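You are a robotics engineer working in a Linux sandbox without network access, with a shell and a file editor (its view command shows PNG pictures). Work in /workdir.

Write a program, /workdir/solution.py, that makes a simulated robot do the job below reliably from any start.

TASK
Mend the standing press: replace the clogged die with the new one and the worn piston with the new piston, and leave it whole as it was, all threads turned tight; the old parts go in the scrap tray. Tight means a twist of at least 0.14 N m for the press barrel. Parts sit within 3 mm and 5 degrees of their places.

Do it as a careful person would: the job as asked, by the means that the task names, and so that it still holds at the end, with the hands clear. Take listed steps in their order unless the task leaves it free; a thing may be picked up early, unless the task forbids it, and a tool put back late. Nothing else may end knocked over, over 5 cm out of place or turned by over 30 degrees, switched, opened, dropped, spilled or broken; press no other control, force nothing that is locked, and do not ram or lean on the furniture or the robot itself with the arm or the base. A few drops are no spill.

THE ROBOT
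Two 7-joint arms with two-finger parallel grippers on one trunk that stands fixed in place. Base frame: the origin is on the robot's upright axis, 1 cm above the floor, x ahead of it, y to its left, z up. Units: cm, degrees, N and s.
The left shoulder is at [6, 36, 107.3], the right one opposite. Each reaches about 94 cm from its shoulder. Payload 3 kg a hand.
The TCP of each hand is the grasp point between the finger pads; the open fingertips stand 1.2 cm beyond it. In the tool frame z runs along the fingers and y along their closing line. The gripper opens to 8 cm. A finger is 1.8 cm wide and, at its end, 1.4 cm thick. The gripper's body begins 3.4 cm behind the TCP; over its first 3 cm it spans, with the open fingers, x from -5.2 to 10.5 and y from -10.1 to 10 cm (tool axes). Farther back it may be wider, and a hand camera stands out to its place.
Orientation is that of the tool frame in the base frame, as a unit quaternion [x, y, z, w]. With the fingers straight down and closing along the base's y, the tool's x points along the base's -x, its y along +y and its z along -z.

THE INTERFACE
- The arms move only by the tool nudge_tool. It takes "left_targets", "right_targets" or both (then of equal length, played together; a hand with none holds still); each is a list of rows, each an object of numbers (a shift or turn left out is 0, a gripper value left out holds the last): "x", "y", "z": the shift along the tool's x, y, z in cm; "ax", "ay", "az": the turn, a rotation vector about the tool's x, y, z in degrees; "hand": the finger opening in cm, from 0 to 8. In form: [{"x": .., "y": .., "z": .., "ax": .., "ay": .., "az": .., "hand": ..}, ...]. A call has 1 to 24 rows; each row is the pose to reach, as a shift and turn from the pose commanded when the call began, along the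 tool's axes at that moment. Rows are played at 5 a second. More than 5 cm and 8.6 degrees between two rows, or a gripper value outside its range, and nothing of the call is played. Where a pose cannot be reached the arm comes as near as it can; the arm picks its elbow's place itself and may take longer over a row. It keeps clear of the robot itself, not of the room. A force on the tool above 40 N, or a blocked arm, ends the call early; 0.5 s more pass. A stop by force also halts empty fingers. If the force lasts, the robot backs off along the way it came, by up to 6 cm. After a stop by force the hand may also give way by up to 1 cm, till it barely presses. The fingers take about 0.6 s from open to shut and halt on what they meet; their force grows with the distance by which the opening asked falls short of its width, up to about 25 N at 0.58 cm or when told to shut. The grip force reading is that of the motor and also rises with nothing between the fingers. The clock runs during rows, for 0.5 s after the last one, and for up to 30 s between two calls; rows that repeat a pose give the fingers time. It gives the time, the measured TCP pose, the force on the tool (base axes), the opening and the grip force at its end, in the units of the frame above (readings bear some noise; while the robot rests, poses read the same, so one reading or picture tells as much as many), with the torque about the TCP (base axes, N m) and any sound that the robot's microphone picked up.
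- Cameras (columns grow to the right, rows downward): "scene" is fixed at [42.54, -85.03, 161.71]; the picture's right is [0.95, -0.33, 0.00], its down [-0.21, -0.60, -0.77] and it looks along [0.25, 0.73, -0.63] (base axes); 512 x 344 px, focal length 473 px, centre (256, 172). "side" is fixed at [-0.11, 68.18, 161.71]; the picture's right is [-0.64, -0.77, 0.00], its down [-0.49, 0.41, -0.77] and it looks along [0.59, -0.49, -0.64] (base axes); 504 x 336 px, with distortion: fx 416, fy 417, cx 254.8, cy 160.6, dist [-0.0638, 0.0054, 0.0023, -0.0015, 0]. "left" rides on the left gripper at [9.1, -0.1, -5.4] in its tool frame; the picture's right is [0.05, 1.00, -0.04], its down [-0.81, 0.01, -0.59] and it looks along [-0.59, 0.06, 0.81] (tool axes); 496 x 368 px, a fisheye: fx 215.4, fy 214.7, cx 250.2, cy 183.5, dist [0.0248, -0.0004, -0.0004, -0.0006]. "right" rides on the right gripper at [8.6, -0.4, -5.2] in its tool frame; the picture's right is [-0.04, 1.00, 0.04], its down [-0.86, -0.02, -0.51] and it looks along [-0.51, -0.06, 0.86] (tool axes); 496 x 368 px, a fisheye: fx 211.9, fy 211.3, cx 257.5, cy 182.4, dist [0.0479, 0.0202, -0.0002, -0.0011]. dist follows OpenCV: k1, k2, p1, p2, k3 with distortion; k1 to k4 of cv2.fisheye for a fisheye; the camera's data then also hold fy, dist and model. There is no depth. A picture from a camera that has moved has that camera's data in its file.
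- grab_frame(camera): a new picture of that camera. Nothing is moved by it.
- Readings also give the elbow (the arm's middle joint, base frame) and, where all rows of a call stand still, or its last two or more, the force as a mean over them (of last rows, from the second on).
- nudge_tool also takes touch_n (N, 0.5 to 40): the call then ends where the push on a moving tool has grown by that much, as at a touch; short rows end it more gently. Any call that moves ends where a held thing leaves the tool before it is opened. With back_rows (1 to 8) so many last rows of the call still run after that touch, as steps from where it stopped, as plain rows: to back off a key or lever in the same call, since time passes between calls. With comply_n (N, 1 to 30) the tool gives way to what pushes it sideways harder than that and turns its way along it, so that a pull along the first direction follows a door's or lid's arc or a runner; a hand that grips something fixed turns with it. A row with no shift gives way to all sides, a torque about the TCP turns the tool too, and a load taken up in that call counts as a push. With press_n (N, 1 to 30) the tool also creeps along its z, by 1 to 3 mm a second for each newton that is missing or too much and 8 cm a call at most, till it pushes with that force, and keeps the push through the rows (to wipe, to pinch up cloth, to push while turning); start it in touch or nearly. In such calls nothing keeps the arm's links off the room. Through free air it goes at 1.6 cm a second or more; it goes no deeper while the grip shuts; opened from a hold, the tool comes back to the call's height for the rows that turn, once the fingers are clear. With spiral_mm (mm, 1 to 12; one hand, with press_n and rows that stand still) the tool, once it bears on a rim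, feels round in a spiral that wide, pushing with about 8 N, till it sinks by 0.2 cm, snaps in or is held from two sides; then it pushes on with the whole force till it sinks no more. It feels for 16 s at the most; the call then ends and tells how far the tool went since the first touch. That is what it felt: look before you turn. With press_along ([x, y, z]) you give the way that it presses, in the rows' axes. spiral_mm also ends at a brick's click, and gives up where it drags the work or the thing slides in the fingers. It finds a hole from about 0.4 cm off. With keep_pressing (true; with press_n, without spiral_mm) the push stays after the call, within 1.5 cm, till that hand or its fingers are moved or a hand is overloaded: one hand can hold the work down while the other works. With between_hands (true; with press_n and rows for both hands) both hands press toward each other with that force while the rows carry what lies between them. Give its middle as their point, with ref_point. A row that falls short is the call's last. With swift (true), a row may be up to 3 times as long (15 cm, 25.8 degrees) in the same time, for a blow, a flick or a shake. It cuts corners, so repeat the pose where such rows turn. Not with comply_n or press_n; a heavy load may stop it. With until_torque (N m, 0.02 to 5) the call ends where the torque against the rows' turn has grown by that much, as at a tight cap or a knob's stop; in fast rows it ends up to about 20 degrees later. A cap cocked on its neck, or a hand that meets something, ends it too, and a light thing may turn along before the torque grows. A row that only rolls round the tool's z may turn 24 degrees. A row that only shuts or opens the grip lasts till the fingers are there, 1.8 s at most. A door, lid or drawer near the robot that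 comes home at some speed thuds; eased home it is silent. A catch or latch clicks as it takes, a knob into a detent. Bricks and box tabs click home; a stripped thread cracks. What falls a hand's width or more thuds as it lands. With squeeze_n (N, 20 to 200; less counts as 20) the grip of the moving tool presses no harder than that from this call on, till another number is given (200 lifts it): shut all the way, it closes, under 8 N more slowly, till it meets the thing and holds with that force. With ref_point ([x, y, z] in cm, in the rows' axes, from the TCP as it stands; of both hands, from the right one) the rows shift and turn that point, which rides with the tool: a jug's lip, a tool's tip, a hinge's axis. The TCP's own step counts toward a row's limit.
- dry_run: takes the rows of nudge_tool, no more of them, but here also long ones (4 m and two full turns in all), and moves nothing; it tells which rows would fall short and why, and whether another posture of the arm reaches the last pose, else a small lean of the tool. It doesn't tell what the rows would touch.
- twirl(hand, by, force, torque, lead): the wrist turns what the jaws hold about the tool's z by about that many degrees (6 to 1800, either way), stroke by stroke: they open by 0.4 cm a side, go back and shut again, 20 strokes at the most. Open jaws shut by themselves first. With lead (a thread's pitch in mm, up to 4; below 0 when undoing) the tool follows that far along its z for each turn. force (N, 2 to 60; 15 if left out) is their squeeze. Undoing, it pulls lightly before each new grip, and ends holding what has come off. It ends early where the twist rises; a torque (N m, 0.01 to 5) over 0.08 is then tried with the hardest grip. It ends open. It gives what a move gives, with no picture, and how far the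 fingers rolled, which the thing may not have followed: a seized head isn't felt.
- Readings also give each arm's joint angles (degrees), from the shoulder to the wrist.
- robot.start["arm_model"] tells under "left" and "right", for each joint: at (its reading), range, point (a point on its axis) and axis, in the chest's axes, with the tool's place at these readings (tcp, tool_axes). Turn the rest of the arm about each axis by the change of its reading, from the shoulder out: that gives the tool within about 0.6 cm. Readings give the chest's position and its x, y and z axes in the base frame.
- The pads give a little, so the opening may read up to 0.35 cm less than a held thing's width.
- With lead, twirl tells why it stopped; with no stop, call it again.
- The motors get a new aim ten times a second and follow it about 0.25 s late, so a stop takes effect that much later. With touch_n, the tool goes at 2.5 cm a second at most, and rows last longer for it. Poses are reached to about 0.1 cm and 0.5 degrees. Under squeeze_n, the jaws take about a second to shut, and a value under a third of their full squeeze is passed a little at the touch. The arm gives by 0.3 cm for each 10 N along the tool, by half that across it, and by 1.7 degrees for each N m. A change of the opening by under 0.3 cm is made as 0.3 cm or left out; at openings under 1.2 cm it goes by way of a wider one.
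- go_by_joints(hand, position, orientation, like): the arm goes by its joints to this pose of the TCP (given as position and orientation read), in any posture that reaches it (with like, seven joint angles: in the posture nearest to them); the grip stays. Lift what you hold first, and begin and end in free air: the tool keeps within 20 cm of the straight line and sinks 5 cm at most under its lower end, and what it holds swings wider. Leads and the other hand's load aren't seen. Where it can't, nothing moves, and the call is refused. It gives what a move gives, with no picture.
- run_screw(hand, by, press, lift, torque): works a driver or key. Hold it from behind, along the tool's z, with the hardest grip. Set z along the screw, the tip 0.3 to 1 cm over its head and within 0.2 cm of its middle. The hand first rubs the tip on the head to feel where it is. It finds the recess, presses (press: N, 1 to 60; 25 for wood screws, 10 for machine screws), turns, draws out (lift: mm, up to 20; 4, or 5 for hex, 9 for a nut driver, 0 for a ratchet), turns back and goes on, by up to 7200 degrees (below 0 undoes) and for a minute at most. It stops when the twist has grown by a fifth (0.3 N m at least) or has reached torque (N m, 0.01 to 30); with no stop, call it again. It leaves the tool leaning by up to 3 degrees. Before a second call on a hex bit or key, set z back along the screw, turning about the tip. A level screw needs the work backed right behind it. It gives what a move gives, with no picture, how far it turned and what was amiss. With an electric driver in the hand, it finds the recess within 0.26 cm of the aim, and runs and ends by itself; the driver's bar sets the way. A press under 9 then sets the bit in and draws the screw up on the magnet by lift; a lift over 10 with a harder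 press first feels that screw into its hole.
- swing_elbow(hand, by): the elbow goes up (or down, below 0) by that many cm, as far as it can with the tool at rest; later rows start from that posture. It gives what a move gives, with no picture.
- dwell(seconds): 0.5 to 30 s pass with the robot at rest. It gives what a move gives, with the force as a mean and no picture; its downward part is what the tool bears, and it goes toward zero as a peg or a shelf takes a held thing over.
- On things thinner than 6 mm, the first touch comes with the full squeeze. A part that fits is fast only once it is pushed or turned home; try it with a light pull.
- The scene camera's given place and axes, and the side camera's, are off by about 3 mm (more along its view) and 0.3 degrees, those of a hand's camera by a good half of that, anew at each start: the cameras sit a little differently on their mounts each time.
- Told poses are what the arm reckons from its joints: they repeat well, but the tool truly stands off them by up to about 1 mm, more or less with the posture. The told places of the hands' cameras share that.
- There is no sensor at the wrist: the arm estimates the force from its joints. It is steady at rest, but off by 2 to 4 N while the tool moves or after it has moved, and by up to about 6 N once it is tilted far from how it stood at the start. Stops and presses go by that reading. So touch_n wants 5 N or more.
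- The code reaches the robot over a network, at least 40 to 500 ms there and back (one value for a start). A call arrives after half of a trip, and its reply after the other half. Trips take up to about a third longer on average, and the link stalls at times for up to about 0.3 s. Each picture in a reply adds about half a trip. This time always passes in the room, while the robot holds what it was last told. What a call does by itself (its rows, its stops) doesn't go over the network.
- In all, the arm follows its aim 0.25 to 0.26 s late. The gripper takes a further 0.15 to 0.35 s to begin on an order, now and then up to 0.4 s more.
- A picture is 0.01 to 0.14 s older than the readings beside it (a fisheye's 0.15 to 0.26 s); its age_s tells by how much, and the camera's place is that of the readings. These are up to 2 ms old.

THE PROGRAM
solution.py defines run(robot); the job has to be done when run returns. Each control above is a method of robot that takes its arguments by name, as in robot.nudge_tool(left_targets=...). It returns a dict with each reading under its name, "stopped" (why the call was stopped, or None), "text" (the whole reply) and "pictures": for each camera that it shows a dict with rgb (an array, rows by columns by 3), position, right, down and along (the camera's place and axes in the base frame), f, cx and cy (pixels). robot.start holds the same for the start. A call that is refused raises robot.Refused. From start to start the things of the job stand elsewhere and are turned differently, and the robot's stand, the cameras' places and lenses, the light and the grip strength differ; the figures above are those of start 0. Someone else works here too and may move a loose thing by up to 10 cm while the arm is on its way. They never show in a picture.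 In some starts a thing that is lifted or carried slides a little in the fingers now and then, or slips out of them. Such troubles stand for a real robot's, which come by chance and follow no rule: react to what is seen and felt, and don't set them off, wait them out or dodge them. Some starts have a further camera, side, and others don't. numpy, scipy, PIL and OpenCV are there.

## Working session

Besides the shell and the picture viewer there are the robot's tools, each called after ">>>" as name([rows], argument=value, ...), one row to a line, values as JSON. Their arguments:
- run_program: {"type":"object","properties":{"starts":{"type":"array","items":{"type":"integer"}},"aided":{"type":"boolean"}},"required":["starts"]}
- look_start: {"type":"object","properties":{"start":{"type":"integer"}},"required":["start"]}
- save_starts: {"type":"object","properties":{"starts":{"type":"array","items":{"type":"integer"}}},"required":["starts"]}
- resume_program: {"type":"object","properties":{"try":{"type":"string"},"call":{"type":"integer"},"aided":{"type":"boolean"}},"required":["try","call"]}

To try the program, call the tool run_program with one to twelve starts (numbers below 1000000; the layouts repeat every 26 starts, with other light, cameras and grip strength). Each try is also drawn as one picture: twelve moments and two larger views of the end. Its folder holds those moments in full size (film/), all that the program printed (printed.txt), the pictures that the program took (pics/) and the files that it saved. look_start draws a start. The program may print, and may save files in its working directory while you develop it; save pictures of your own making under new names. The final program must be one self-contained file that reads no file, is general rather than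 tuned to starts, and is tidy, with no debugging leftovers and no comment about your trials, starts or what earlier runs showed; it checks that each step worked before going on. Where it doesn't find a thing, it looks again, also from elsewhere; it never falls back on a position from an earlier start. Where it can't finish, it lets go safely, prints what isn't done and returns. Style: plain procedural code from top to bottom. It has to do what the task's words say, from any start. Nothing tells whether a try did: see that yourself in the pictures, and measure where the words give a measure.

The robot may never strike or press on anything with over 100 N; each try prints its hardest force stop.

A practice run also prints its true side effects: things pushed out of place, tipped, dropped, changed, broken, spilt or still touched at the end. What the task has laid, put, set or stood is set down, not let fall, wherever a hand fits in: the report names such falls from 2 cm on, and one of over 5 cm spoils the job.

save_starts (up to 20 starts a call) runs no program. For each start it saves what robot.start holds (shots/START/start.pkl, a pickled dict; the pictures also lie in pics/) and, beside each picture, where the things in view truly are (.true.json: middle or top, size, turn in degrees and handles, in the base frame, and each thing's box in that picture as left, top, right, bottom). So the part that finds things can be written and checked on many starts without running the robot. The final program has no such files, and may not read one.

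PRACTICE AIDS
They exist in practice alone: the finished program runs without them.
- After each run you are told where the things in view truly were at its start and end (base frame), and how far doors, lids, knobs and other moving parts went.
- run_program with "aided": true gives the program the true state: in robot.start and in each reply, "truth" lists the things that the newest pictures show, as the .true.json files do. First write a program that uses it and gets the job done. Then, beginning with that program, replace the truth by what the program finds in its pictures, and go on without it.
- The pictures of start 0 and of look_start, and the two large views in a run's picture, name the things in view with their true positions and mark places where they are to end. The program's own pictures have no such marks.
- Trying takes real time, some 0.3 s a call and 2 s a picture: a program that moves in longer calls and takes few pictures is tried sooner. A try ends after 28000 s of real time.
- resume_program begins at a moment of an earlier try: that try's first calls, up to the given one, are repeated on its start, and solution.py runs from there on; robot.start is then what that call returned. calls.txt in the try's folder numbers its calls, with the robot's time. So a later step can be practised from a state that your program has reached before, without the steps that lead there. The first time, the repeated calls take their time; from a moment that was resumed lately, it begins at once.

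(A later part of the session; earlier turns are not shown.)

```bash
cd /workdir && cat src/g_job.py
```

```text
# ---------------------------------------------------------------- taking up and setting down

def fit_grasp(view, grasp, spread):
    """Fit the held part in a view: along the tool's x and y, downward, and in pitch. Gives the grasp and its match."""
    point, axes = view["tool"]
    ways = np.array([[1, 0, 0], [0, 1, 0], -axes[2] * [1, 0, 1]])
    (item,), share = fit(lambda n: [in_hand(slid(grasp, n[:3] @ ways, n[3]), view["tool"])], spread, [view],
                         other_things(cell.held["name"]), (6, 4, 3, 2), 0.15)
    return ((item["point"] - point) @ axes, axes.T @ item["axes"], grasp[2]), share


def note_grasp(name, hand):
    """Measure how a part that still rests on its support lies in the shut fingers."""
    view, item = look(hand), cell.things[name]
    point, axes = view["tool"]
    # The pads centre the part between them and square it up.
    axis = item["axes"][:, 2] @ axes
    lie = turn([0, np.degrees(np.arctan2(-axis[0], -axis[2])), 0]) @ facing(0)
    cell.held = dict(name=name, hand=hand, grasp=((item["point"] - point) @ axes * [1, 0, 1], lie, opening(hand)))
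    cell.held["grasp"] = fit_grasp(view, cell.held["grasp"], [0.02, 0.005, 1e-4, 1e-4])[0]
    cell.held["seen"] = fit_grasp(view, cell.held["grasp"], [1e-4, 0.01, 0.2, 1e-4])[0]


def check_grasp(view):
    """See whether the held part has slid in the fingers since it was last seen. Gives how far."""
    name, hand, grasp, before = (cell.held[key] for key in ("name", "hand", "grasp", "seen"))
    if opening(hand) < grasp[2] - 1.0:
        raise Mishap(f"the {name} has slipped out")
    down = -view["tool"][1][2] * [1, 0, 1]
    choices = [(before, 0.0, fit_grasp(view, before, [0.01, 0.02, 0.01, 0.1])[1])]
    for pitch, freedom, doubt in ((0, 1e-4, 0.08), (0, 5, 0.15), (-12, 5, 0.2), (12, 5, 0.2)):
        for drop in (-0.3, 0.0, 0.3, 0.6, 0.9):
            after, share = fit_grasp(view, slid(before, drop * down, pitch), [1e-4, 0.01, 0.2, freedom])
            tipped = length(turn_vector(after[1] @ before[1].T))
            # A slight pitch shows reliably only on the long bar.
            if name == "bar" or not 0.1 < tipped < 4.5:
                choices.append((after, length(after[0] - before[0]) + 0.05 * tipped, share - doubt))
    after, slide, _ = max(choices, key=lambda choice: choice[2])
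    if slide > 0.15:
        change = after[1] @ before[1].T
        cell.held.update(grasp=(after[0] + change @ (grasp[0] - before[0]), change @ grasp[1], grasp[2]), seen=after)
    cell.things[name] = in_hand(cell.held["grasp"], view["tool"])
    return slide


def reach_for(name, hold):
    """Bring the open fingers round a part, after a last look at it."""
    hand, before = hold["hand"], cell.things[name]
    cell.tried.append((hold["point"], hold["axes"]))
    grip(hand, hold["width"])
    travel(hand, hold["point"] + 4 * UP, hold["axes"])
    review(look(hand), name)
    change = cell.things[name]["axes"] @ before["axes"].T
    point, axes = cell.things[name]["point"] + change @ (hold["point"] - before["point"]), change @ hold["axes"]
    if move(hand, point + 3 * UP, axes) or move(hand, point, axes, step=0.2, touch_n=7):
        rise(hand, 4)
        cell.lost += [name] * (name not in cell.mounted)
        raise Mishap(f"the hand met something on its way to the {name}")
    settle(hand, point, axes, 0.06)


def pick(name, hold):
    """Grip a part and lift it clear of its place."""
    hand = hold["hand"]
    reach_for(name, hold)
    if abs(grip(hand, 0) + 0.1 - hold["grasp"][2]) > 0.45:
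        grip(hand, hold["width"])
        rise(hand, 4)
        cell.lost.append(name)
        raise Mishap(f"the fingers missed the {name}")
    note_grasp(name, hand)
    draw_out(name, hand)


def draw_out(name, hand):
    """Lift the gripped part straight up, out of the press if it is in it."""
    depth = RIM[PARTS[name][0]] * cell.scale * (length(cell.things[name]["point"] - seat(name)["point"]) < 3)
    cell.mounted, cell.tried = [other for other in cell.mounted if other != name], []
    stop = move(hand, cell.aim[hand][0] + UP * (depth + 2.5), step=0.4)
    if stop:
        raise Mishap(f"lifting the {name} was stopped ({stop})")


def aligned(goal):
    """The tool pose, near the present one, that brings the held part to the goal."""
    offset, lie, _ = cell.held["grasp"]
    axes = cell.aim[cell.held["hand"]][1]
    axes = turn(swing((axes @ lie)[:, 2], goal["axes"][:, 2])) @ axes
    if goal["shape"] == "bar":
        axes = turn(UP * wrap(2 * (bearing(goal["axes"][:, 0]) - bearing((axes @ lie)[:, 0]))) / 2) @ axes
    return goal["point"] - axes @ offset, axes


def release():
    """Let go of the held part where it rests, and draw the fingers off it."""
    name, hand, grasp = (cell.held[key] for key in ("name", "hand", "grasp"))
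    if opening(hand) < grasp[2] - 1.0:
        raise Mishap(f"the {name} has slipped out")
    cell.things[name] = in_hand(grasp, tool(hand))
    grip(hand, grasp[2] + 0.6)
    grip(hand, grasp[2] + 1.5)
    cell.held = None
    rise(hand, 4)


def set_down(places):
    """Set the held part on the best of the places. Tells whether there was a way to."""
    name, hand = cell.held["name"], cell.held["hand"]
    for _ in range(5):
        puts = holds(hand, name, places, cell.held["grasp"])
        if not puts:
            return False
        goal = puts[0]["item"]
        travel(hand, puts[0]["point"] + 4 * UP, puts[0]["axes"])
        view = look(hand)
        slide = check_grasp(view)
        review(view, *["tray"][:int(in_tray(goal))])
        if slide > 0.4:
            continue
        point, axes = aligned(goal)
        move(hand, point + 3 * UP, axes)
        if abs(lower(hand, point, axes, 0.9)) < 0.7:
            release()
            cell.things[name] = dict(goal, point=at_height(cell.things[name]["point"], goal["point"][2]))
            if tilt(goal) > 1 and not study(name, goal) or tilt(goal) < 1 and not refit(name, [look(hand)]):
                seek(name)
            return True
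        rise(hand, 4)
        places = [place for place in places if length(place[1]["point"] - goal["point"]) > 2.5]
    raise Mishap(f"no firm place was found for the {name}")


def transfer(name, places):
    """Move a part to the best of the places. Tells whether there was a way to."""
    if not cell.held:
        hold = best_transfer(name, places)
        if not hold:
            return False
        pick(name, hold)
    return set_down(places)


def shove(name):
    """Push a part that no grasp can take into the open, with shut fingers. A bar on its edge topples."""
    for _, hand, start, end, axes in pushes(name)[:1]:
        cell.tried.append((start, axes))
        grip(hand, 0)
        travel(hand, start + 4 * UP, axes)
        if not move(hand, start, axes, step=0.2, touch_n=6):
            move(hand, end, axes, step=0.2, touch_n=6)
        rise(hand, 4)


def in_tray(item):
    tray = cell.things["tray"]
    return (np.abs(to_own(tray, item["point"])) < tray["solids"][0][2] + [-1.5, -1.5, 5]).all()


# ---------------------------------------------------------------- the steps of the job

# How far above its seat a part first meets the rim of its mate; the barrel then lands on its thread.
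RIM = {"die": 0.4, "barrel": 0.8, "piston": 5.0, "bar": 1.95}
THREAD, LEAD = 0.45, 0.15
TIGHT = 0.14


def put_aside(name):
    """Stand a part on the table; if no grasp allows that, lay it or push it so that the next one does."""
    places = table_places(name)
    if transfer(name, places) or name != "bar" and transfer(name, table_places(name, True)):
        return
    # Fingers that reach below the held part meet the table first.
    raised = [(cost + 9 * gap, shifted([item], gap * UP)[0]) for gap in (0.5, 1.0, 1.5) for cost, item in places[:50]]
    if cell.held and set_down(raised):
        return seek(name)
    if not cell.held and name not in cell.mounted:
        cell.lost.append(name)
        shove(name)
    raise Mishap(f"there is no way to move the {name} as it lies")


def scrap(name):
    """Put an old part in the tray, by way of the table if need be, and see that it is there."""
    for _ in range(4):
        if not cell.held and in_tray(cell.things[name]):
            return review(views_round(cell.things[name]["point"], 1, 13)[0], name, "tray")
        if not transfer(name, tray_places(name, name == "worn piston" and tilt(cell.things[name]) > 45)):
            put_aside(name)
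    raise Mishap(f"the {name} isn't in the tray")


def roll(hand, by, rows, **options):
    """Turn the tool about its own axis, clockwise from above. Gives the stop."""
    rows = [{"az": by * k / rows} for k in range(1, rows + 1)]
    cell.reading = cell.robot.nudge_tool(**{hand + "_targets": rows}, **options)
    cell.aim[hand] = tool(hand)
    return cell.reading["stopped"]


def regrip_barrel(hand, raised, by, squeeze=HARDEST):
    """Wind the open hand back far enough for a turn by this angle, and grip the barrel again."""
    offset, _, width = grasp_for("barrel", 0)
    point = seat("barrel")["point"] + UP * (offset[2] + raised)
    yaw = bearing(point - SHOULDER[hand]) - 45 * SIDE[hand] + by / 2
    move(hand, point + 0.3 * UP, facing(yaw_and_lean(hand, *tool(hand))[0]))
    back = yaw_and_lean(hand, *tool(hand))[0] - yaw
    roll(hand, back, int(abs(back) / 20) + 1)
    settle(hand, point, facing(yaw), 0.06)
    if abs(grip(hand, 0, squeeze) + 0.1 - width) > 0.45:
        leave_barrel(hand)
        raise Mishap("the fingers missed the barrel")


def reach_barrel():
    """Bring a hand's open fingers round the mounted barrel. Gives that hand."""
    ways = picks("barrel", fitters()[:1], [grasp_for("barrel", 0)])
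    if not ways:
        raise Stuck("the barrel is out of reach")
    reach_for("barrel", dict(ways[0], point=ways[0]["point"] + THREAD * UP))
    return ways[0]["hand"]


def leave_barrel(hand):
    grip(hand, 4.8)
    rise(hand, 4)


def stroke(hand, sense, raised, squeeze, bear):
    """Turn the barrel by one swing of the wrist, or till its thread holds.

    The hand bears down with a share of its squeeze, so that the pads skid before the loose press
    turns along. Gives the angle turned, and the twist at the end: the moment's drop on letting go.
    """
    regrip_barrel(hand, raised, 250 * sense, squeeze)
    push = dict(press_n=max(2.0, bear * cell.reading[hand + "_finger_force"]))
    limit = dict(until_torque=0.27) if sense > 0 else {}
    roll(hand, 0, 4, **push)
    moments = [sense * cell.reading[hand + "_moment"][2]]
    while len(moments) < 9 and moments[-1] < np.median(moments[:-1] or moments) + 0.25:
        stop = roll(hand, 30 * sense, 4, **push, **limit)
        if stop:
            roll(hand, 12 * sense, 10, **push)
            break
        moments.append(sense * cell.reading[hand + "_moment"][2])
    borne = cell.reading[hand + "_moment"][2]
    grip(hand, opening(hand) + 1.6)
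    twist = sense * (borne - cell.reading[hand + "_moment"][2])
    if twist > 0.1:
        review(look(hand), "stand")
    return 30 * (len(moments) - 1), twist


def comes_free(hand):
    """Lift the barrel a little. Keeps hold of it if the press stays behind, and tells so."""
    regrip_barrel(hand, THREAD - 0.3, 0)
    cell.things["barrel"] = shifted([seat("barrel")], THREAD * UP)[0]
    note_grasp("barrel", hand)
    move(hand, cell.aim[hand][0] + 0.7 * UP, step=0.15)
    stand = shifted([cell.things["stand"]], 0.35 * UP)
    (seen,), _ = fit(lambda n: shifted(stand, n), [0.2, 0.2, 0.5], [look(hand)], [cell.things["barrel"]], (9, 6, 4, 2))
    if seen["point"][2] > cell.table + 0.35:
        move(hand, cell.aim[hand][0] - 0.7 * UP, step=0.15)
        grip(hand, 4.8)
        cell.held = None
    return bool(cell.held)


def unscrew(name):
    """Undo the barrel till it lifts off without the press."""
    if name not in cell.mounted:
        return
    hand, turned, holds_fast = reach_barrel(), 0.0, 0
    for _ in range(24):
        angle, twist = stroke(hand, -1, min(THREAD, LEAD * turned / 360), HARDEST, (0.3, 0.45, 0.12)[holds_fast % 3])
        if twist > 0.1:
            holds_fast += 1
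        else:
            turned += angle
        if turned > 360 * (THREAD / LEAD + 0.7) and comes_free(hand):
            return draw_out(name, hand)
    leave_barrel(hand)
    raise Stuck("the barrel doesn't come off")


def tighten(name):
    """Set the barrel on, run it down its thread till it holds, and prove its twist and its height."""
    install(name)
    hand, turned, holds_fast, tight = reach_barrel(), 0.0, 0, False
    for _ in range(30):
        effort = (HARDEST, 0.15) if holds_fast > 1 else (28, 0.33)
        angle, twist = stroke(hand, 1, max(0.0, THREAD - LEAD * turned / 360), *effort)
        turned, holds_fast = turned + angle, holds_fast + (twist > 0.1)
        tight = twist > TIGHT + (0.08 if holds_fast < 5 else 0.04)
        if tight or holds_fast > 7 or turned > 2400:
            break
    leave_barrel(hand)
    if not tight or height_over_seat(name, hand) > 0.22:
        unscrew(name)
        raise Mishap("the barrel didn't run down tight")


def end_of(item, side):
    """The middle of a part's top (side 1) or foot (side -1)."""
    return to_base(item, side * UP * max(side * middle[2] + half[2] for _, middle, half in item["solids"]))


def likeliest_spot(seen, misses):
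    """Where to try a part's foot: near where its mate is seen, away from where it has met the rim."""
    spots = seen + np.dstack([*np.mgrid[-0.4:0.41:0.02, -0.4:0.41:0.02], np.zeros((41, 41))])
    odds = 1 / (1 + (length(spots - seen) / 0.13) ** 2) ** 2
    for miss in misses:
        odds *= 0.07 + ramp(length((spots - miss)[..., :2]), 0.04, 0.12)
    return spots.reshape(-1, 3)[ndimage.gaussian_filter(odds, 2).argmax()]


def centre_over(spot):
    """Trim the tool's place till the held part's foot stands over a spot."""
    hand = cell.held["hand"]
    for _ in range(4):
        error = at_height(spot - end_of(in_hand(cell.held["grasp"], tool(hand)), -1), 0)
        if length(error) > 0.03:
            play(hand, [(cell.aim[hand][0] + 0.8 * error, cell.aim[hand][1])])


def sink(hand, z):
    """Feel straight down for something at the tool height z. Gives how far above it the tool stopped."""
    return lower(hand, at_height(cell.aim[hand][0], z), cell.aim[hand][1], 0.55)


def squarely_held():
    """Whether the held part lies upright, and deep enough in the fingers to be pushed on."""
    offset, lie, _ = cell.held["grasp"]
    return lie[2, 2] < -np.cos(np.radians(6)) and offset[2] < grasp_for(PARTS[cell.held["name"]][0], 0)[0][2] + 0.3


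def true_seat(name, view):
    """A part's seat, placed by the very edges that it has to meet, so that the camera's errors cancel."""
    neck = dict(cell.things["stand"], solids=[cylinder(1.84, (4.6, NECK_TOP)), hole(1.62, NECK_TOP)])
    parts = press_parts() if name == "bar" else [neck, *press_parts()[1:]]
    items, _ = fit(lambda n: shifted(parts, [n[0], n[1], 0]), [0.02, 0.02], [view],
                   other_things("stand"), (3, 2, 2), 0.15)
    return shifted([seat(name)], items[0]["point"] - neck["point"])[0]


def mate(name):
    """Try the held part on its mate, a little to one side each time, and push it home. Tells whether it went."""
    hand, shape = cell.held["hand"], PARTS[name][0]
    rim, landing = RIM[shape] * cell.scale, THREAD * (shape == "barrel")
    hover = rim + (2.5 if shape == "barrel" else 1.7)
    ways = holds(hand, name, [(0, shifted([seat(name)], landing * UP)[0])], cell.held["grasp"], 1.0)
    if not ways:
        return False
    point, axes = ways[0]["point"], ways[0]["axes"]
    # The bar hides the press from straight above.
    aside = 7 * (shape == "bar") * axes[:, 1] * np.sign(axes[:, 1] @ (point - SHOULDER[hand]))
    misses, levels = [], []
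    for _ in range(24):
        if len(levels) % 8 == 0 or levels[-1] > 0.25:
            travel(hand, point + UP * hover + aside, axes)
            view, levels = look(hand), []
            check_grasp(view)
            review(view, "stand")
            if not squarely_held():
                return False
            goal = true_seat(name, view)
            point, axes = aligned(goal)
            move(hand, point + UP * hover, axes, step=1.0)
        spot = likeliest_spot(end_of(goal, -1), misses)
        if not move(hand, point + spot - end_of(goal, -1) + UP * (rim + 0.45), axes, step=0.15, touch_n=7):
            centre_over(spot)
            sink(hand, point[2] + rim)
        height = tool(hand)[0][2] - point[2] - rim
        if height < max([-0.06] + levels) - 0.18 and abs(sink(hand, point[2] + landing)) < 0.22:
            release()
            return True
        # An earlier touch that went deeper than this one was no miss.
        if levels and -0.25 < levels[-1] < height - 0.18:
            misses.pop()
        levels.append(height)
        misses.append(end_of(in_hand(cell.held["grasp"], tool(hand)), -1))
        move(hand, at_height(tool(hand)[0], point[2] + rim + max(height, 0) + 0.4), step=0.4)
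    rise(hand, 2)
    return False


def height_over_seat(name, hand):
    """Feel how far the top of a part in the press stands above where it belongs."""
    return feel(hand, end_of(seat(name), 1))


def install(name):
    """Take a part upright, by way of the table if need be, seat it in the press and feel that it is home."""
    shape = PARTS[name][0]
    for _ in range(7):
        if name in cell.mounted:
            return
        if not cell.held and tilt(cell.things[name]) < 3:
            ways = [way for hand in fitters() for way in picks(name, [hand], [grasp_for(shape, 0)])]
            if ways:
                pick(name, ways[0])
        hand = cell.held and cell.held["hand"]
        if not (hand and squarely_held() and mate(name)):
            put_aside(name)
            continue
        height = 0.0 if name == "barrel" else height_over_seat(name, hand)
        if abs(height) > 0.22:
            cell.things[name] = shifted([seat(name)], height * UP)[0]
            cell.lost += [name] if height < 0 or shape == "die" else []
            raise Mishap(f"the {name} isn't felt in its seat")
        cell.mounted.append(name)
        cell.things[name] = seat(name)
    raise Mishap(f"the {name} doesn't go in")


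def inspect(name):
    """See from above that the press is whole, with its topmost part lying true."""
    install(name)
    views = views_round(cell.things["stand"]["point"], 3, 24)
    item, match = judge(name, seat(name), views, [0.3, 0.3, 0.3, 2, 2, 2])
    if not refit_press(views) or match < 0.42:
        cell.lost += ["stand", name] if match < 0.42 else ["stand"]
        raise Mishap("the press isn't seen whole")
    if length(item["point"] - seat(name)["point"]) > 0.45 or length(turn_vector(item["axes"].T @ seat(name)["axes"])) > 4:
        cell.mounted.remove(name)
        cell.things[name] = item
        raise Mishap(f"the {name} lies askew")


def recover():
    """Catch up with what a mishap left: a part gone from the fingers, or things gone from their places."""
    if cell.held:
        name, hand, grasp = (cell.held[key] for key in ("name", "hand", "grasp"))
        cell.things[name] = in_hand(grasp, tool(hand))
        if grip(hand, 0) < grasp[2] - 1.0:
            cell.held = None
            cell.lost.append(name)
            rise(hand, 6)
    while cell.lost:
        seek(cell.lost[0])
        del cell.lost[0]


def persevere(step, *names):
    """Do a step, and try it again after a mishap."""
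    for _ in range(25):
        try:
            recover()
            return step(*names)
        except Mishap as mishap:
            print(f"{step.__name__} {' '.join(names)}: {mishap}")
    raise Stuck("too many tries")


def let_go():
    """Set down what is held: on a free spot of the table, or else on what lies under it."""
    cell.lost = []
    try:
        if cell.held:
            persevere(put_aside, cell.held["name"])
    except Stuck:
        if cell.held:
            hand = cell.held["hand"]
            move(hand, at_height(cell.aim[hand][0], cell.table + 1.5), step=0.3, touch_n=6)
            release()


def run(robot):
    vars(cell).update(robot=robot, reading=robot.start, scale=1.0, things={}, held=None, tried=[], lost=[],
                      mounted=["bar", "worn piston", "barrel", "clogged die"], clutter=np.zeros((7, *MAP_SIZE)),
                      trim={hand: np.zeros(6) for hand in SIDE}, casts={hand: [[0, 0]] for hand in SIDE})
    cell.aim = {hand: tool(hand) for hand in SIDE}
    steps = [(survey,), (put_aside, "bar"), (scrap, "worn piston"), (unscrew, "barrel"), (put_aside, "barrel"),
             (scrap, "clogged die"), (install, "new die"), (tighten, "barrel"), (install, "new piston"),
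             (install, "bar"), (inspect, "bar"), (scrap, "worn piston"), (scrap, "clogged die")]
    try:
        while steps:
            persevere(*steps[0])
            del steps[0]
        print("The press is mended.")
    except Exception as trouble:
        print(f"Stopped, as {trouble}. Not done:", ", ".join(" ".join([step.__name__, *names]) for step, *names in steps))
    for step, *names in ((let_go,), (park, "left"), (park, "right")) if cell.things else ():
        try:
            step(*names)
        except Exception as trouble:
            print(f"The hands aren't cleared, as {trouble}.")
```

```bash
cd /workdir && cat dev/wrap.py dev/drop.py dev/off.py dev/show.py dev/o.sh dev/t_bar2.py
```

```text
# ---- development logging (not part of the final program)
import pickle as _pk, time as _time, traceback as _tb, sys as _sys, copy as _copy, functools as _ft
np.set_printoptions(precision=2, suppress=True, linewidth=200)
class _Proxy:
    def __init__(s, robot):
        s._r = robot; s.start = robot.start; s.Refused = robot.Refused; s.n = 0; s.maps = None
        s.f = open('log.pkl', 'wb'); s.T = {}; s.t0 = _time.time(); s._rec('start', {}, robot.start)
    def _rec(s, name, kw, r):
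        for t in r.get('truth') or []:
            if 'centre' in t: s.T[t['name']] = t
            elif 'top' in t: s.T[t['name'] + ' top'] = t
        stack = [f.name for f in _tb.extract_stack() if not f.name.startswith(('_', '<'))]
        stack = stack[stack.index('persevere') + 1:-1] if 'persevere' in stack else []
        e = dict(n=s.n, name=name, kw=kw, reply=dict(r), stack=stack, real=_time.time() - s.t0, cpu=_time.process_time())
        if name == 'grab_frame':
            e['cell'] = {k: v for k, v in vars(cell).items() if k not in ('robot', 'reading', 'bare', 'top', 'clutter', 'in_reach', 'views')}
            if cell.clutter is not s.maps:
                s.maps = cell.clutter; e['maps'] = {k: v for k, v in vars(cell).items() if k in ('bare', 'top', 'clutter', 'in_reach')}
        _pk.dump(e, s.f); s.f.flush(); s.n += 1
        if r.get('sound') or 'sound' in r.get('text', ''): print(s.n - 1, '  SOUND', [l for l in r['text'].split('\n') if 'sound' in l])
        if r.get('stopped') and 'as was asked' not in r['stopped'] and 'amount asked' not in r['stopped']: print(s.n - 1, '  STOP', r['stopped'], stack)
    def __getattr__(s, name):
        def call(**kw):
            r = getattr(s._r, name)(**kw); s._rec(name, kw, r); return r
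        return call
def _short(x):
    if isinstance(x, dict) and 'solids' in x: return '%s t%.0f' % (x['point'], tilt(x))
    if isinstance(x, dict) and 'cost' in x: return '%s lean%.0f c%.1f' % (x['hand'], length(swing(-UP, x['axes'][:, 2])), x['cost'])
    if isinstance(x, (bool, np.bool_, str)) or x is None: return str(x)
    if isinstance(x, int): return str(x)
    if isinstance(x, (float, np.floating)): return '%.2f' % x
    if isinstance(x, tuple) and len(x) == 3 and np.shape(x[1]) == (3, 3): return '%s p%.1f w%.2f' % (x[0], np.degrees(np.arctan2(-x[1][0, 2], -x[1][2, 2])), x[2])
    if isinstance(x, tuple): return ' '.join(_short(y) for y in x)
    return ''
def _trace(f, before=False):
    @_ft.wraps(f)
    def _g(*a, **k):
        if before: print(PX.n, '==', f.__name__, _short(a), 't%.0f' % cell.reading['clock'])
        r = f(*a, **k)
        if not before: print(PX.n - 1, '  ', f.__name__, ' '.join(x for x in a if isinstance(x, str)), '->', _short(r))
        return r
    return _g
for _n in 'survey shove put_aside scrap unscrew install tighten mate pick seek set_down inspect'.split():
    if _n in globals(): globals()[_n] = _trace(globals()[_n], True)
for _n in 'lower feel locate find_tray check_grasp stroke'.split(): globals()[_n] = _trace(globals()[_n])
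def _grasp_truth(f):
    def _g(*a):
        r = f(*a); h = cell.held; t = PX.T.get({'bar': 'press bar', 'barrel': 'press barrel'}.get(h['name'], h['name'])); p, A = tool(h['hand'])
        print(PX.n - 1, '   grasp', _short(h['grasp']), *(('true', (t['centre'] - p) @ A, t['tilt']) if t else ()))
        return r
    return _g
note_grasp, check_grasp = _grasp_truth(note_grasp), _grasp_truth(check_grasp)
_fit, _judge = fit, judge
def fit(*a, **k):
    r = _fit(*a, **k)
    if _sys._getframe(1).f_code.co_name in ('refit_press', 'comes_free'): print(PX.n - 1, '   press', r[0][0]['point'] - cell.things['stand']['point'], '%.2f' % r[1])
    return r
def judge(name, item, *a, **k):
    r = _judge(name, item, *a, **k)
    if _sys._getframe(1).f_code.co_name in ('refit', 'inspect', 'seated'): print(PX.n - 1, '   refit', name, r[0]['point'] - item['point'], 't%.1f %.2f' % (tilt(r[0]), r[1]))
    return r
_persevere = persevere
def _p(*a):
    try: return _persevere(*a)
    except Stuck: raise
    except Exception: _tb.print_exc(file=_sys.stdout); raise
persevere = _p
_run = run
def run(robot):
    global PX
    PX = _Proxy(robot); out = _sys.stdout; _sys.stdout = open('out.txt', 'w', buffering=1)
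    try: _run(PX)
    except Exception: _tb.print_exc(file=_sys.stdout)
    finally: _sys.stdout.close(); _sys.stdout = out; print(open('out.txt').read().strip().split('\n')[-1][:90], '|', PX.n, 'calls', round(_time.time() - PX.t0), 's')

# ---- development only: my own drops, to practise the recovery
DROP = dict(names=tuple(PARTS), count=3, steps=None, p=0.25)
_move, _pers, _state = move, persevere, dict(left=DROP['count'], rng=None)
def _pp(step, *names):
    if DROP['steps'] is None or ' '.join([step.__name__, *names]) in DROP['steps']: return _pers(step, *names)
persevere = _pp
def move(hand, point, axes=None, **o):
    if _state['rng'] is None: _state['rng'] = np.random.default_rng(int(cell.robot.start['pictures']['left']['rgb'].sum()))
    rng = _state['rng']
    if carried(hand) in DROP['names'] and _state['left'] and _sys._getframe(1).f_code.co_name == 'fly' and length(point - cell.aim[hand][0]) > 4 and rng.random() < DROP['p']:
        _state['left'] -= 1; poses = line(hand, cell.aim[hand], (point, axes), 1.0); p, A = poses[rng.integers(len(poses))]
        _move(hand, p, A); high = p[2] > cell.table + 12 and distance(cell.things['stand'], in_hand(cell.held['grasp'], (p, A))['point'][None])[0] > 9
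        tip = A @ turn([rng.uniform(-40, 40) * high, 0, 0]); _move(hand, p, tip); grip(hand, 8); _move(hand, p + 2 * UP, A); grip(hand, 0); look(hand)
        t = PX.T.get({'bar': 'press bar', 'barrel': 'press barrel'}.get(carried(hand), carried(hand)))
        print('DROPPED', carried(hand), 'to', t and (to_own(cell.things['stand'], np.array(t['centre'])), t['tilt']))
        cell.reading = dict(cell.reading, stopped='dropped'); return 'dropped'
    return _move(hand, point, axes, **o)
import sys, glob; sys.path.insert(0,'/workdir/dev')
from logs import *
for _f in sorted(glob.glob('/workdir/src/*.py')): exec(compile(open(_f).read(), _f, 'exec'))
def reset(L):
    cell.reading=L[0]['reply']; cell.trim={h:np.zeros(6) for h in SIDE}; cell.casts={h:[[0,0]] for h in SIDE}
    T={}
    for e in L[::-1]: T.update(truth(e))
    cell.scale=T['press bar']['size'][0]/27; cell.table=T['press stand']['foot_top_z'][0]
    return T
def views_of(L, sel=None):
    out=[]; k=0
    for e in L:
        r=e['reply']
        if 'clock' in r: cell.reading=r
        for h in SIDE:
            if h in r['pictures']:
                if sel is None or k in sel:
                    v=make_view(h,r['pictures'][h]); v['n']=e['n']; v['truth']=truth(e); v['stack']=e['stack']; out.append(v)
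                k+=1
    return out
def true_press(T):
    st=T['press stand']; A=turn(UP*(st['yaw']+180)); p=at_height(st['centre'],st['foot_top_z'][0]); s=cell.scale
    return dict(stand=thing('stand',p,A),bar=thing('bar',p+UP*14.15*s,A),barrel=thing('barrel',p+UP*8.05*s,A),piston=thing('piston',p+UP*9.95*s,A))
def draw(v, items, k=2, spacing=0.4, col=(0,255,0), im=None):
    if im is None: im=cv2.resize(v['rgb'].clip(0,255).astype(np.uint8)[:,:,::-1],None,fx=k,fy=k,interpolation=cv2.INTER_CUBIC).copy()
    eye=camera(v)[0]
    for it in items:
        P=to_base(it,outline(it,eye,spacing)[0])
        for o in items: P=P[~screened(o,eye,P)]
        for u in project(v,P): cv2.circle(im,(int(round(((u[0]+.5)*k-.5)*16)),int(round(((u[1]+.5)*k-.5)*16))),10,col,-1,cv2.LINE_AA,4)
    return im
def sheet(ims, cols, out='/workdir/v/a.png'):
    H=max(i.shape[0] for i in ims); W=max(i.shape[1] for i in ims); M=np.zeros((-(-len(ims)//cols)*H,cols*W,3),np.uint8)
    for k,i in enumerate(ims):
        if i.ndim==2: i=np.repeat((i.clip(0,1)*255).astype(np.uint8)[...,None],3,2)
        r,c=divmod(k,cols); M[r*H:r*H+i.shape[0],c*W:c*W+i.shape[1]]=i
    cv2.imwrite(out,M)
def label(im,t):
    im=np.ascontiguousarray(im); cv2.putText(im,str(t),(2,12),0,.45,(0,255,255),1); return im
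def cut(v,im,p,k,r):
    u=(project(v,np.array(p,float))*k).astype(int); im=cv2.copyMakeBorder(im,r,r,r,r,0); u=np.clip(u,0,[im.shape[1]-2*r,im.shape[0]-2*r]); return im[u[1]:u[1]+2*r,u[0]:u[0]+2*r]
np.set_printoptions(precision=2,suppress=True,linewidth=200)
def true_part(t, shape):
    A=np.eye(3)
    if t['tilt']>45: A=None
    return thing(shape,t['centre'],A)
def restore(L, n):
    """cell state as logged at picture call n, and its view"""
    for e in L[:n+1]:
        if 'clock' in e['reply']: cell.reading=e['reply']
        if 'maps' in e: vars(cell).update(e['maps'])
    vars(cell).update(pickle.loads(pickle.dumps(L[n]['cell']))); h=L[n]['kw']['camera']
    v=make_view(h,L[n]['reply']['pictures'][h]); v['n']=n; v['truth']=truth(L[n]); v['stack']=L[n]['stack']; return v
def pics(L,a=0,b=10**9): return [e['n'] for e in L if e['name']=='grab_frame' and a<=e['n']<=b]
def rd(tag): return load(sorted(glob.glob('/workdir/runs/*%s'%tag))[-1])
exec(open('dev/off.py').read())
ims=[]; k=1; r=None
for a in sys.argv[1:]:
    if 'start' in a: L=rd(a); continue
    if a[0]=='k': k=float(a[1:]); continue
    if a[0]=='r': r=int(a[1:]); continue
    for n in (pics(L,*map(int,a.split('-'))) if '-' in a else [pics(L,0,int(a))[-1]]):
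        v=restore(L,n)
        if cell.held and 'grasp' in cell.held: cell.things[cell.held['name']]=in_hand(cell.held['grasp'],tool(cell.held['hand']))
        im=draw(v,list(cell.things.values()),k,.6)
        if r: im=cut(v,im,v['tool'][0]+2*v['tool'][1][:,2],k,r)
        ims.append(label(im,'%d %s'%(n,v['stack'][-2] if len(v['stack'])>1 else '')))
sheet(ims,max(1,min(len(ims),1500//ims[0].shape[1])))
# o.sh tag from to
awk -v a=$2 -v b=$3 '{if($1+0>0)n=$1+0} n>=a&&n<=b' runs/$1/out.txt | cut -c1-125 | sed 's/  */ /g' | grep -v "refit.* 0\.[6-9].$" | grep -v " press \[.* 0\.[7-9].$"
exec(open('dev/off.py').read())
import time,re
for tag in sys.argv[1:]:
    tag,*sel=tag.split(':'); L=rd(tag)
    for line in open(sorted(glob.glob('runs/*%s'%tag))[-1]+'/out.txt'):
        m=re.match(r'(\d+) +locate (.*) ->',line)
        if not m or L[int(m[1])]['stack'][-2]!='views_round' or sel and m[1] not in sel: continue
        n=int(m[1]); name=m[2]; vs=[restore(L,k) for k in pics(L,0,n)[-3:]]; st='study' in L[n]['stack']; T={}
        for e in L[:n+1]: T.update(truth(e))
        tr=T[{'bar':'press bar','barrel':'press barrel','block':'spares block','stand':'press stand'}.get(name,name)]
        t=time.time(); it,sc=locate(name,vs,cell.things[name]['point'],(14 if name=='bar' else 6) if st else 26)
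        print(tag,n,name,'study'*st,'err',it and it['point']-tr['centre'],it and 't%.0f/%d'%(tilt(it),tr['tilt']),'%.2f was %s %.0fs'%(sc,line.split()[-1],time.time()-t))
```

```bash
cd /workdir && sh dev/o.sh 021_start42 110 310 | head -90; python dev/show.py 021_start42 k1 130-200
```

```text
114 grasp [0.03 0. 3.1 ] p-0.1 w2.81 true [-0.02 0.04 3.1 ] 1
116 == set_down t221
DROPPED worn piston to (array([-34.96, -1.33, 1.35]), 87)
scrap worn piston: the right hand stopped on its way (dropped)
126 == seek worn piston t233
137 locate worn piston -> [ 68.02 -28.85 74.83] t85 0.73
151 locate worn piston -> [ 68.05 -28.76 74.95] t89 0.72
152 == scrap worn piston t277
152 == pick worn piston right lean1 c14.2 t277
scrap worn piston: the hand met something on its way to the worn piston
160 == seek worn piston t297
171 locate worn piston -> [ 68. -28.78 74.88] t89 0.70
186 locate worn piston -> [ 68.03 -28.75 74.98] t89 0.73
187 == scrap worn piston t346
187 == pick worn piston right lean1 c14.3 t346
scrap worn piston: the fingers missed the worn piston
199 == seek worn piston t375
210 locate worn piston -> [ 67.78 -28.34 74.96] t91 0.69
228 locate worn piston -> [ 67.79 -28.38 74.86] t87 0.75
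229 == scrap worn piston t432
229 == pick worn piston right lean3 c14.6 t432
scrap worn piston: the fingers missed the worn piston
239 == seek worn piston t460
252 locate worn piston -> [ 67.9 -28.08 74.84] t86 0.75
264 locate worn piston -> [ 67.89 -28.08 74.85] t86 0.73
265 == scrap worn piston t507
265 == pick worn piston right lean4 c15.5 t507
scrap worn piston: the fingers missed the worn piston
274 == seek worn piston t530
287 locate worn piston -> [ 68.01 -27.7 74.87] t86 0.70
301 locate worn piston -> [ 68.02 -27.68 74.9 ] t87 0.67
302 == scrap worn piston t583
302 == pick worn piston right lean10 c16.2 t583
scrap worn piston: the fingers missed the worn piston
```

View /workdir/v/a.png

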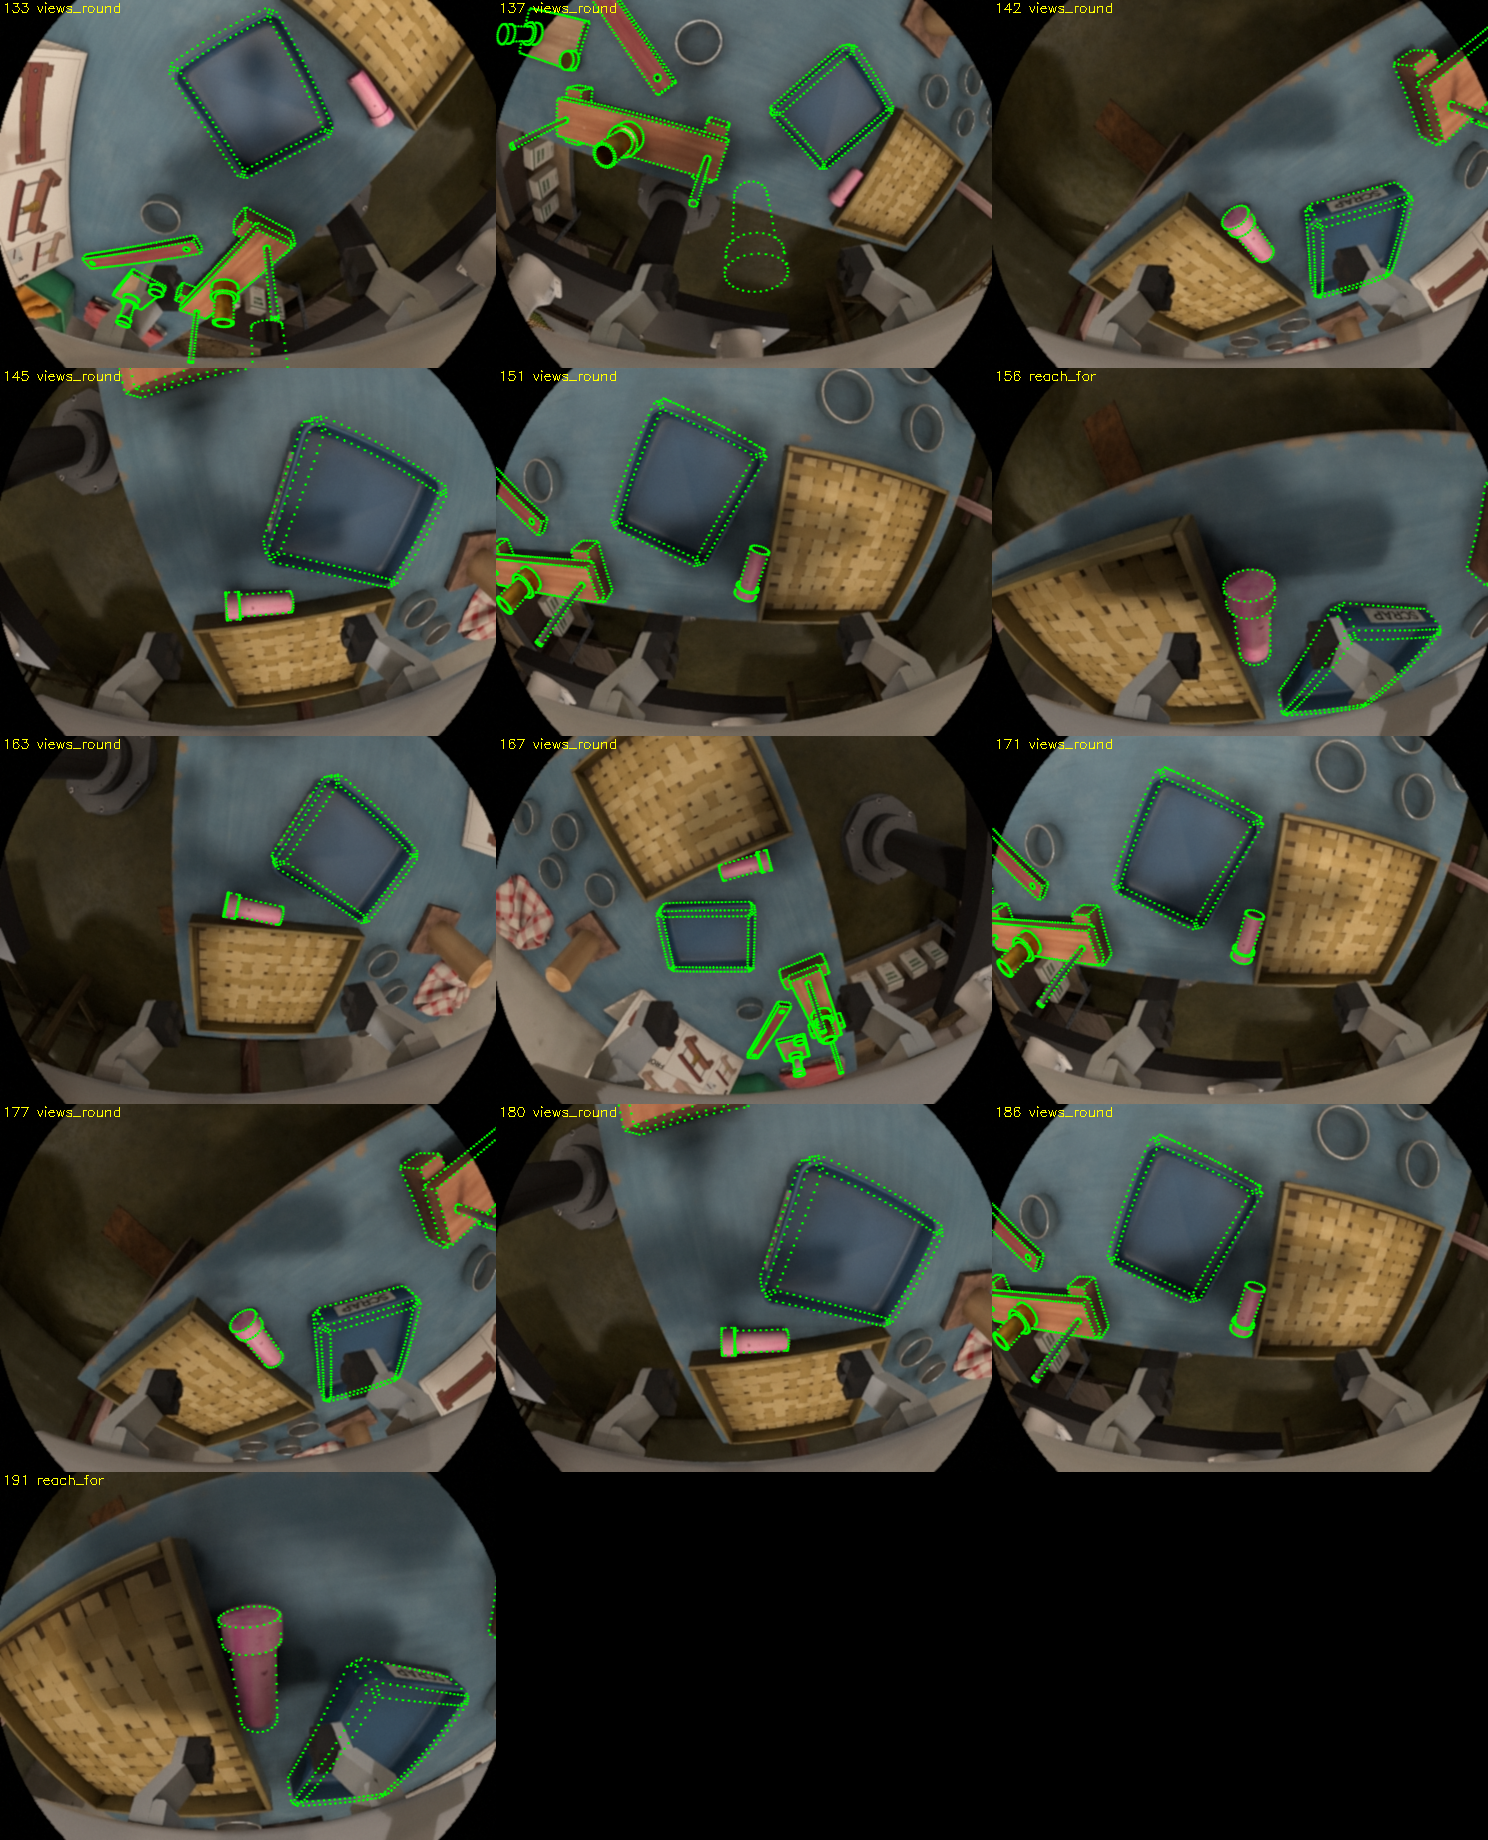

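```bash
cd /workdir && sh dev/o.sh 021_start123 265 350 | head -40; python dev/show.py 021_start123 k1 285-302
```

```text
265 grasp [-0. -0. 3.59] p-0.2 w3.25 true [-0.09 -0.05 3.44] 0
271 == put_aside barrel t455
271 == set_down t455
DROPPED barrel to (array([13.3 , -7.99, 2. ]), 98)
put_aside barrel: the left hand stopped on its way (dropped)
281 == seek barrel t468
290 locate barrel -> [81.77 16.25 76.75] t97 0.76
301 locate barrel -> [81.77 16.25 76.83] t98 0.76
302 == put_aside barrel t501
302 == shove barrel t501
put_aside barrel: there is no way to move the barrel as it lies
302 == seek barrel t501
310 locate barrel -> [81.8 16.25 76.73] t97 0.78
321 locate barrel -> [81.76 16.24 76.82] t98 0.77
322 == put_aside barrel t534
322 == shove barrel t534
put_aside barrel: there is no way to move the barrel as it lies
322 == seek barrel t534
330 locate barrel -> [81.77 16.28 76.83] t98 0.77
345 locate barrel -> [81.76 16.26 76.83] t98 0.77
346 == put_aside barrel t574
346 == shove barrel t574
put_aside barrel: there is no way to move the barrel as it lies
346 == seek barrel t574
```

View /workdir/v/a.png

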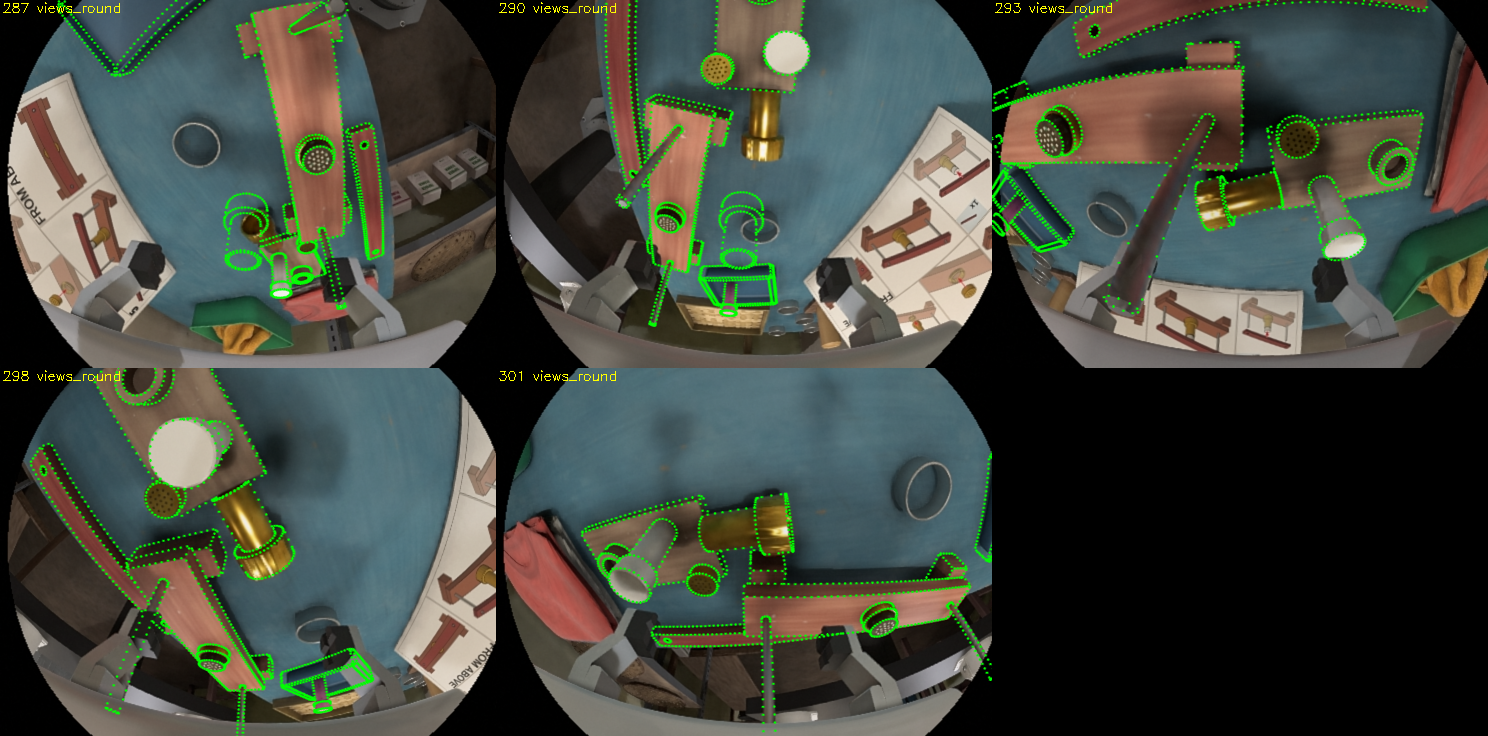

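```bash
cd /workdir && ls runs | awk -F_ '{print $1}' | uniq -c | tr '\n' ' '; echo; cat dev/t_slip.py; cat dev/sum.sh; grep -l "held thing left" runs/*/out.txt | while read f; do echo "$f $(grep -c 'STOP.*held thing left' $f): $(grep 'STOP.*held thing left' $f | sed "s/STOP.*\[/[/; s/'//g" | cut -c1-90 | tr '\n' ';')"; done; du -sh runs; df -h /workdir | tail -1
```

```text
      1 003       1 004       1 005       1 006       1 007       1 008       1 009       1 010       1 011      12 012      12 013       1 014       2 015       8 016      10 017      12 018      10 019       8 020      10 021 
exec(open('dev/off.py').read())
for d in sorted(glob.glob('runs/%s_start*'%sys.argv[1])):
    if 'left the tool' not in open(d+'/out.txt').read(): continue
    L=load(d); g=None
    for e in L:
        r=e['reply']
        if e['stack'][-2:]==['pick','grip']: g=e
        if 'left the tool' in (r.get('stopped') or ''):
            h='right' if 'right_targets' in e['kw'] else 'left'; p=L[e['n']-1]['reply']; rows=e['kw'][h+'_targets']
            if 'clock' not in p: p=L[e['n']-2]['reply']
            print(d[14:],e['n'],r['stopped'][11:17],'of',len(rows),'step %.1f az %.1f'%(length(np.array([rows[0][k] for k in 'xyz'])),rows[0]['az']),'since grip',np.subtract(r[h+'_position'],g['reply'][h+'_position']),'dt %.1f'%(r['clock']-g['reply']['clock']),'w',g['reply'][h+'_gripper_width'],p[h+'_gripper_width'],r[h+'_gripper_width'],'F',p[h+'_finger_force'],r[h+'_finger_force'])
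for d in runs/$1_start*; do echo "== ${d#*start}: twists $(grep stroke $d/out.txt | awk '$6>0.1{printf "%s@%s ",$6,$1} $5<240&&$6<=0.1{n++} END{printf "false%d",n}') feel $(grep ' feel ' $d/out.txt | awk '{printf "%s ",$NF}') pecks $(awk '/== mate/{if(m)printf "%d ",c; m=1;c=0;on=1} /== (install|inspect|pick|seek|put)|stroke| feel /{on=0} / lower /{if(on)c++} END{printf "%d",c}' $d/out.txt) bumps $(awk '/== /{on=/set_down/} / lower /{if(on&&($5>0.45||$5<-0.45))printf "%s@%s ",$5,$1}' $d/out.txt)"; awk '/^[0-9]/{n=$1;next} !/is mended/{sub(/\(stopped in row [0-9]* \((left|right) hand\):/,"("); print "  ",n,substr($0,1,105)}' $d/out.txt | head -12; grep "SOUND" $d/out.txt | cut -c1-100; done
runs/016_start6/out.txt 1: 455   [tighten, stroke, roll];
runs/017_start10/out.txt 2: 538   [install, put_aside, transfer, set_down, travel, fly, move, play];618   [install, put_aside, transfer, set_down, travel, fly, move, play];
runs/017_start17/out.txt 5: 342   [install, mate, travel, fly, move, play];572   [install, put_aside, transfer, set_down, travel, fly, move, play];609   [install, put_aside, transfer, pick, draw_out, move, play];702   [install, mate, travel, fly, move, play];747   [install, put_aside, transfer, pick, draw_out, move, play];
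runs/017_start4/out.txt 3: 298   [install, put_aside, transfer, pick, draw_out, move, play];385   [install, mate, travel, fly, move, play];677   [install, put_aside, transfer, set_down, travel, fly, move, play];
runs/018_start116/out.txt 1: 491   [install, mate, travel, fly, move, play];
runs/018_start122/out.txt 1: 488   [install, mate, travel, fly, move, play];
runs/018_start125/out.txt 1: 272   [scrap, put_aside, transfer, set_down, travel, fly, move, play];
runs/019_start35/out.txt 2: 182   [persevere, install, mate, travel, fly, move, move, play];278   [persevere, install, mate, travel, fly, move, move, play];
runs/021_start116/out.txt 1: 408   [install, pick, draw_out, move, move, play];
runs/021_start29/out.txt 1: 109   [scrap, transfer, pick, draw_out, move, move, play];
5.1G	runs
/dev/vda        252G  6.9G   75G   9% /
```

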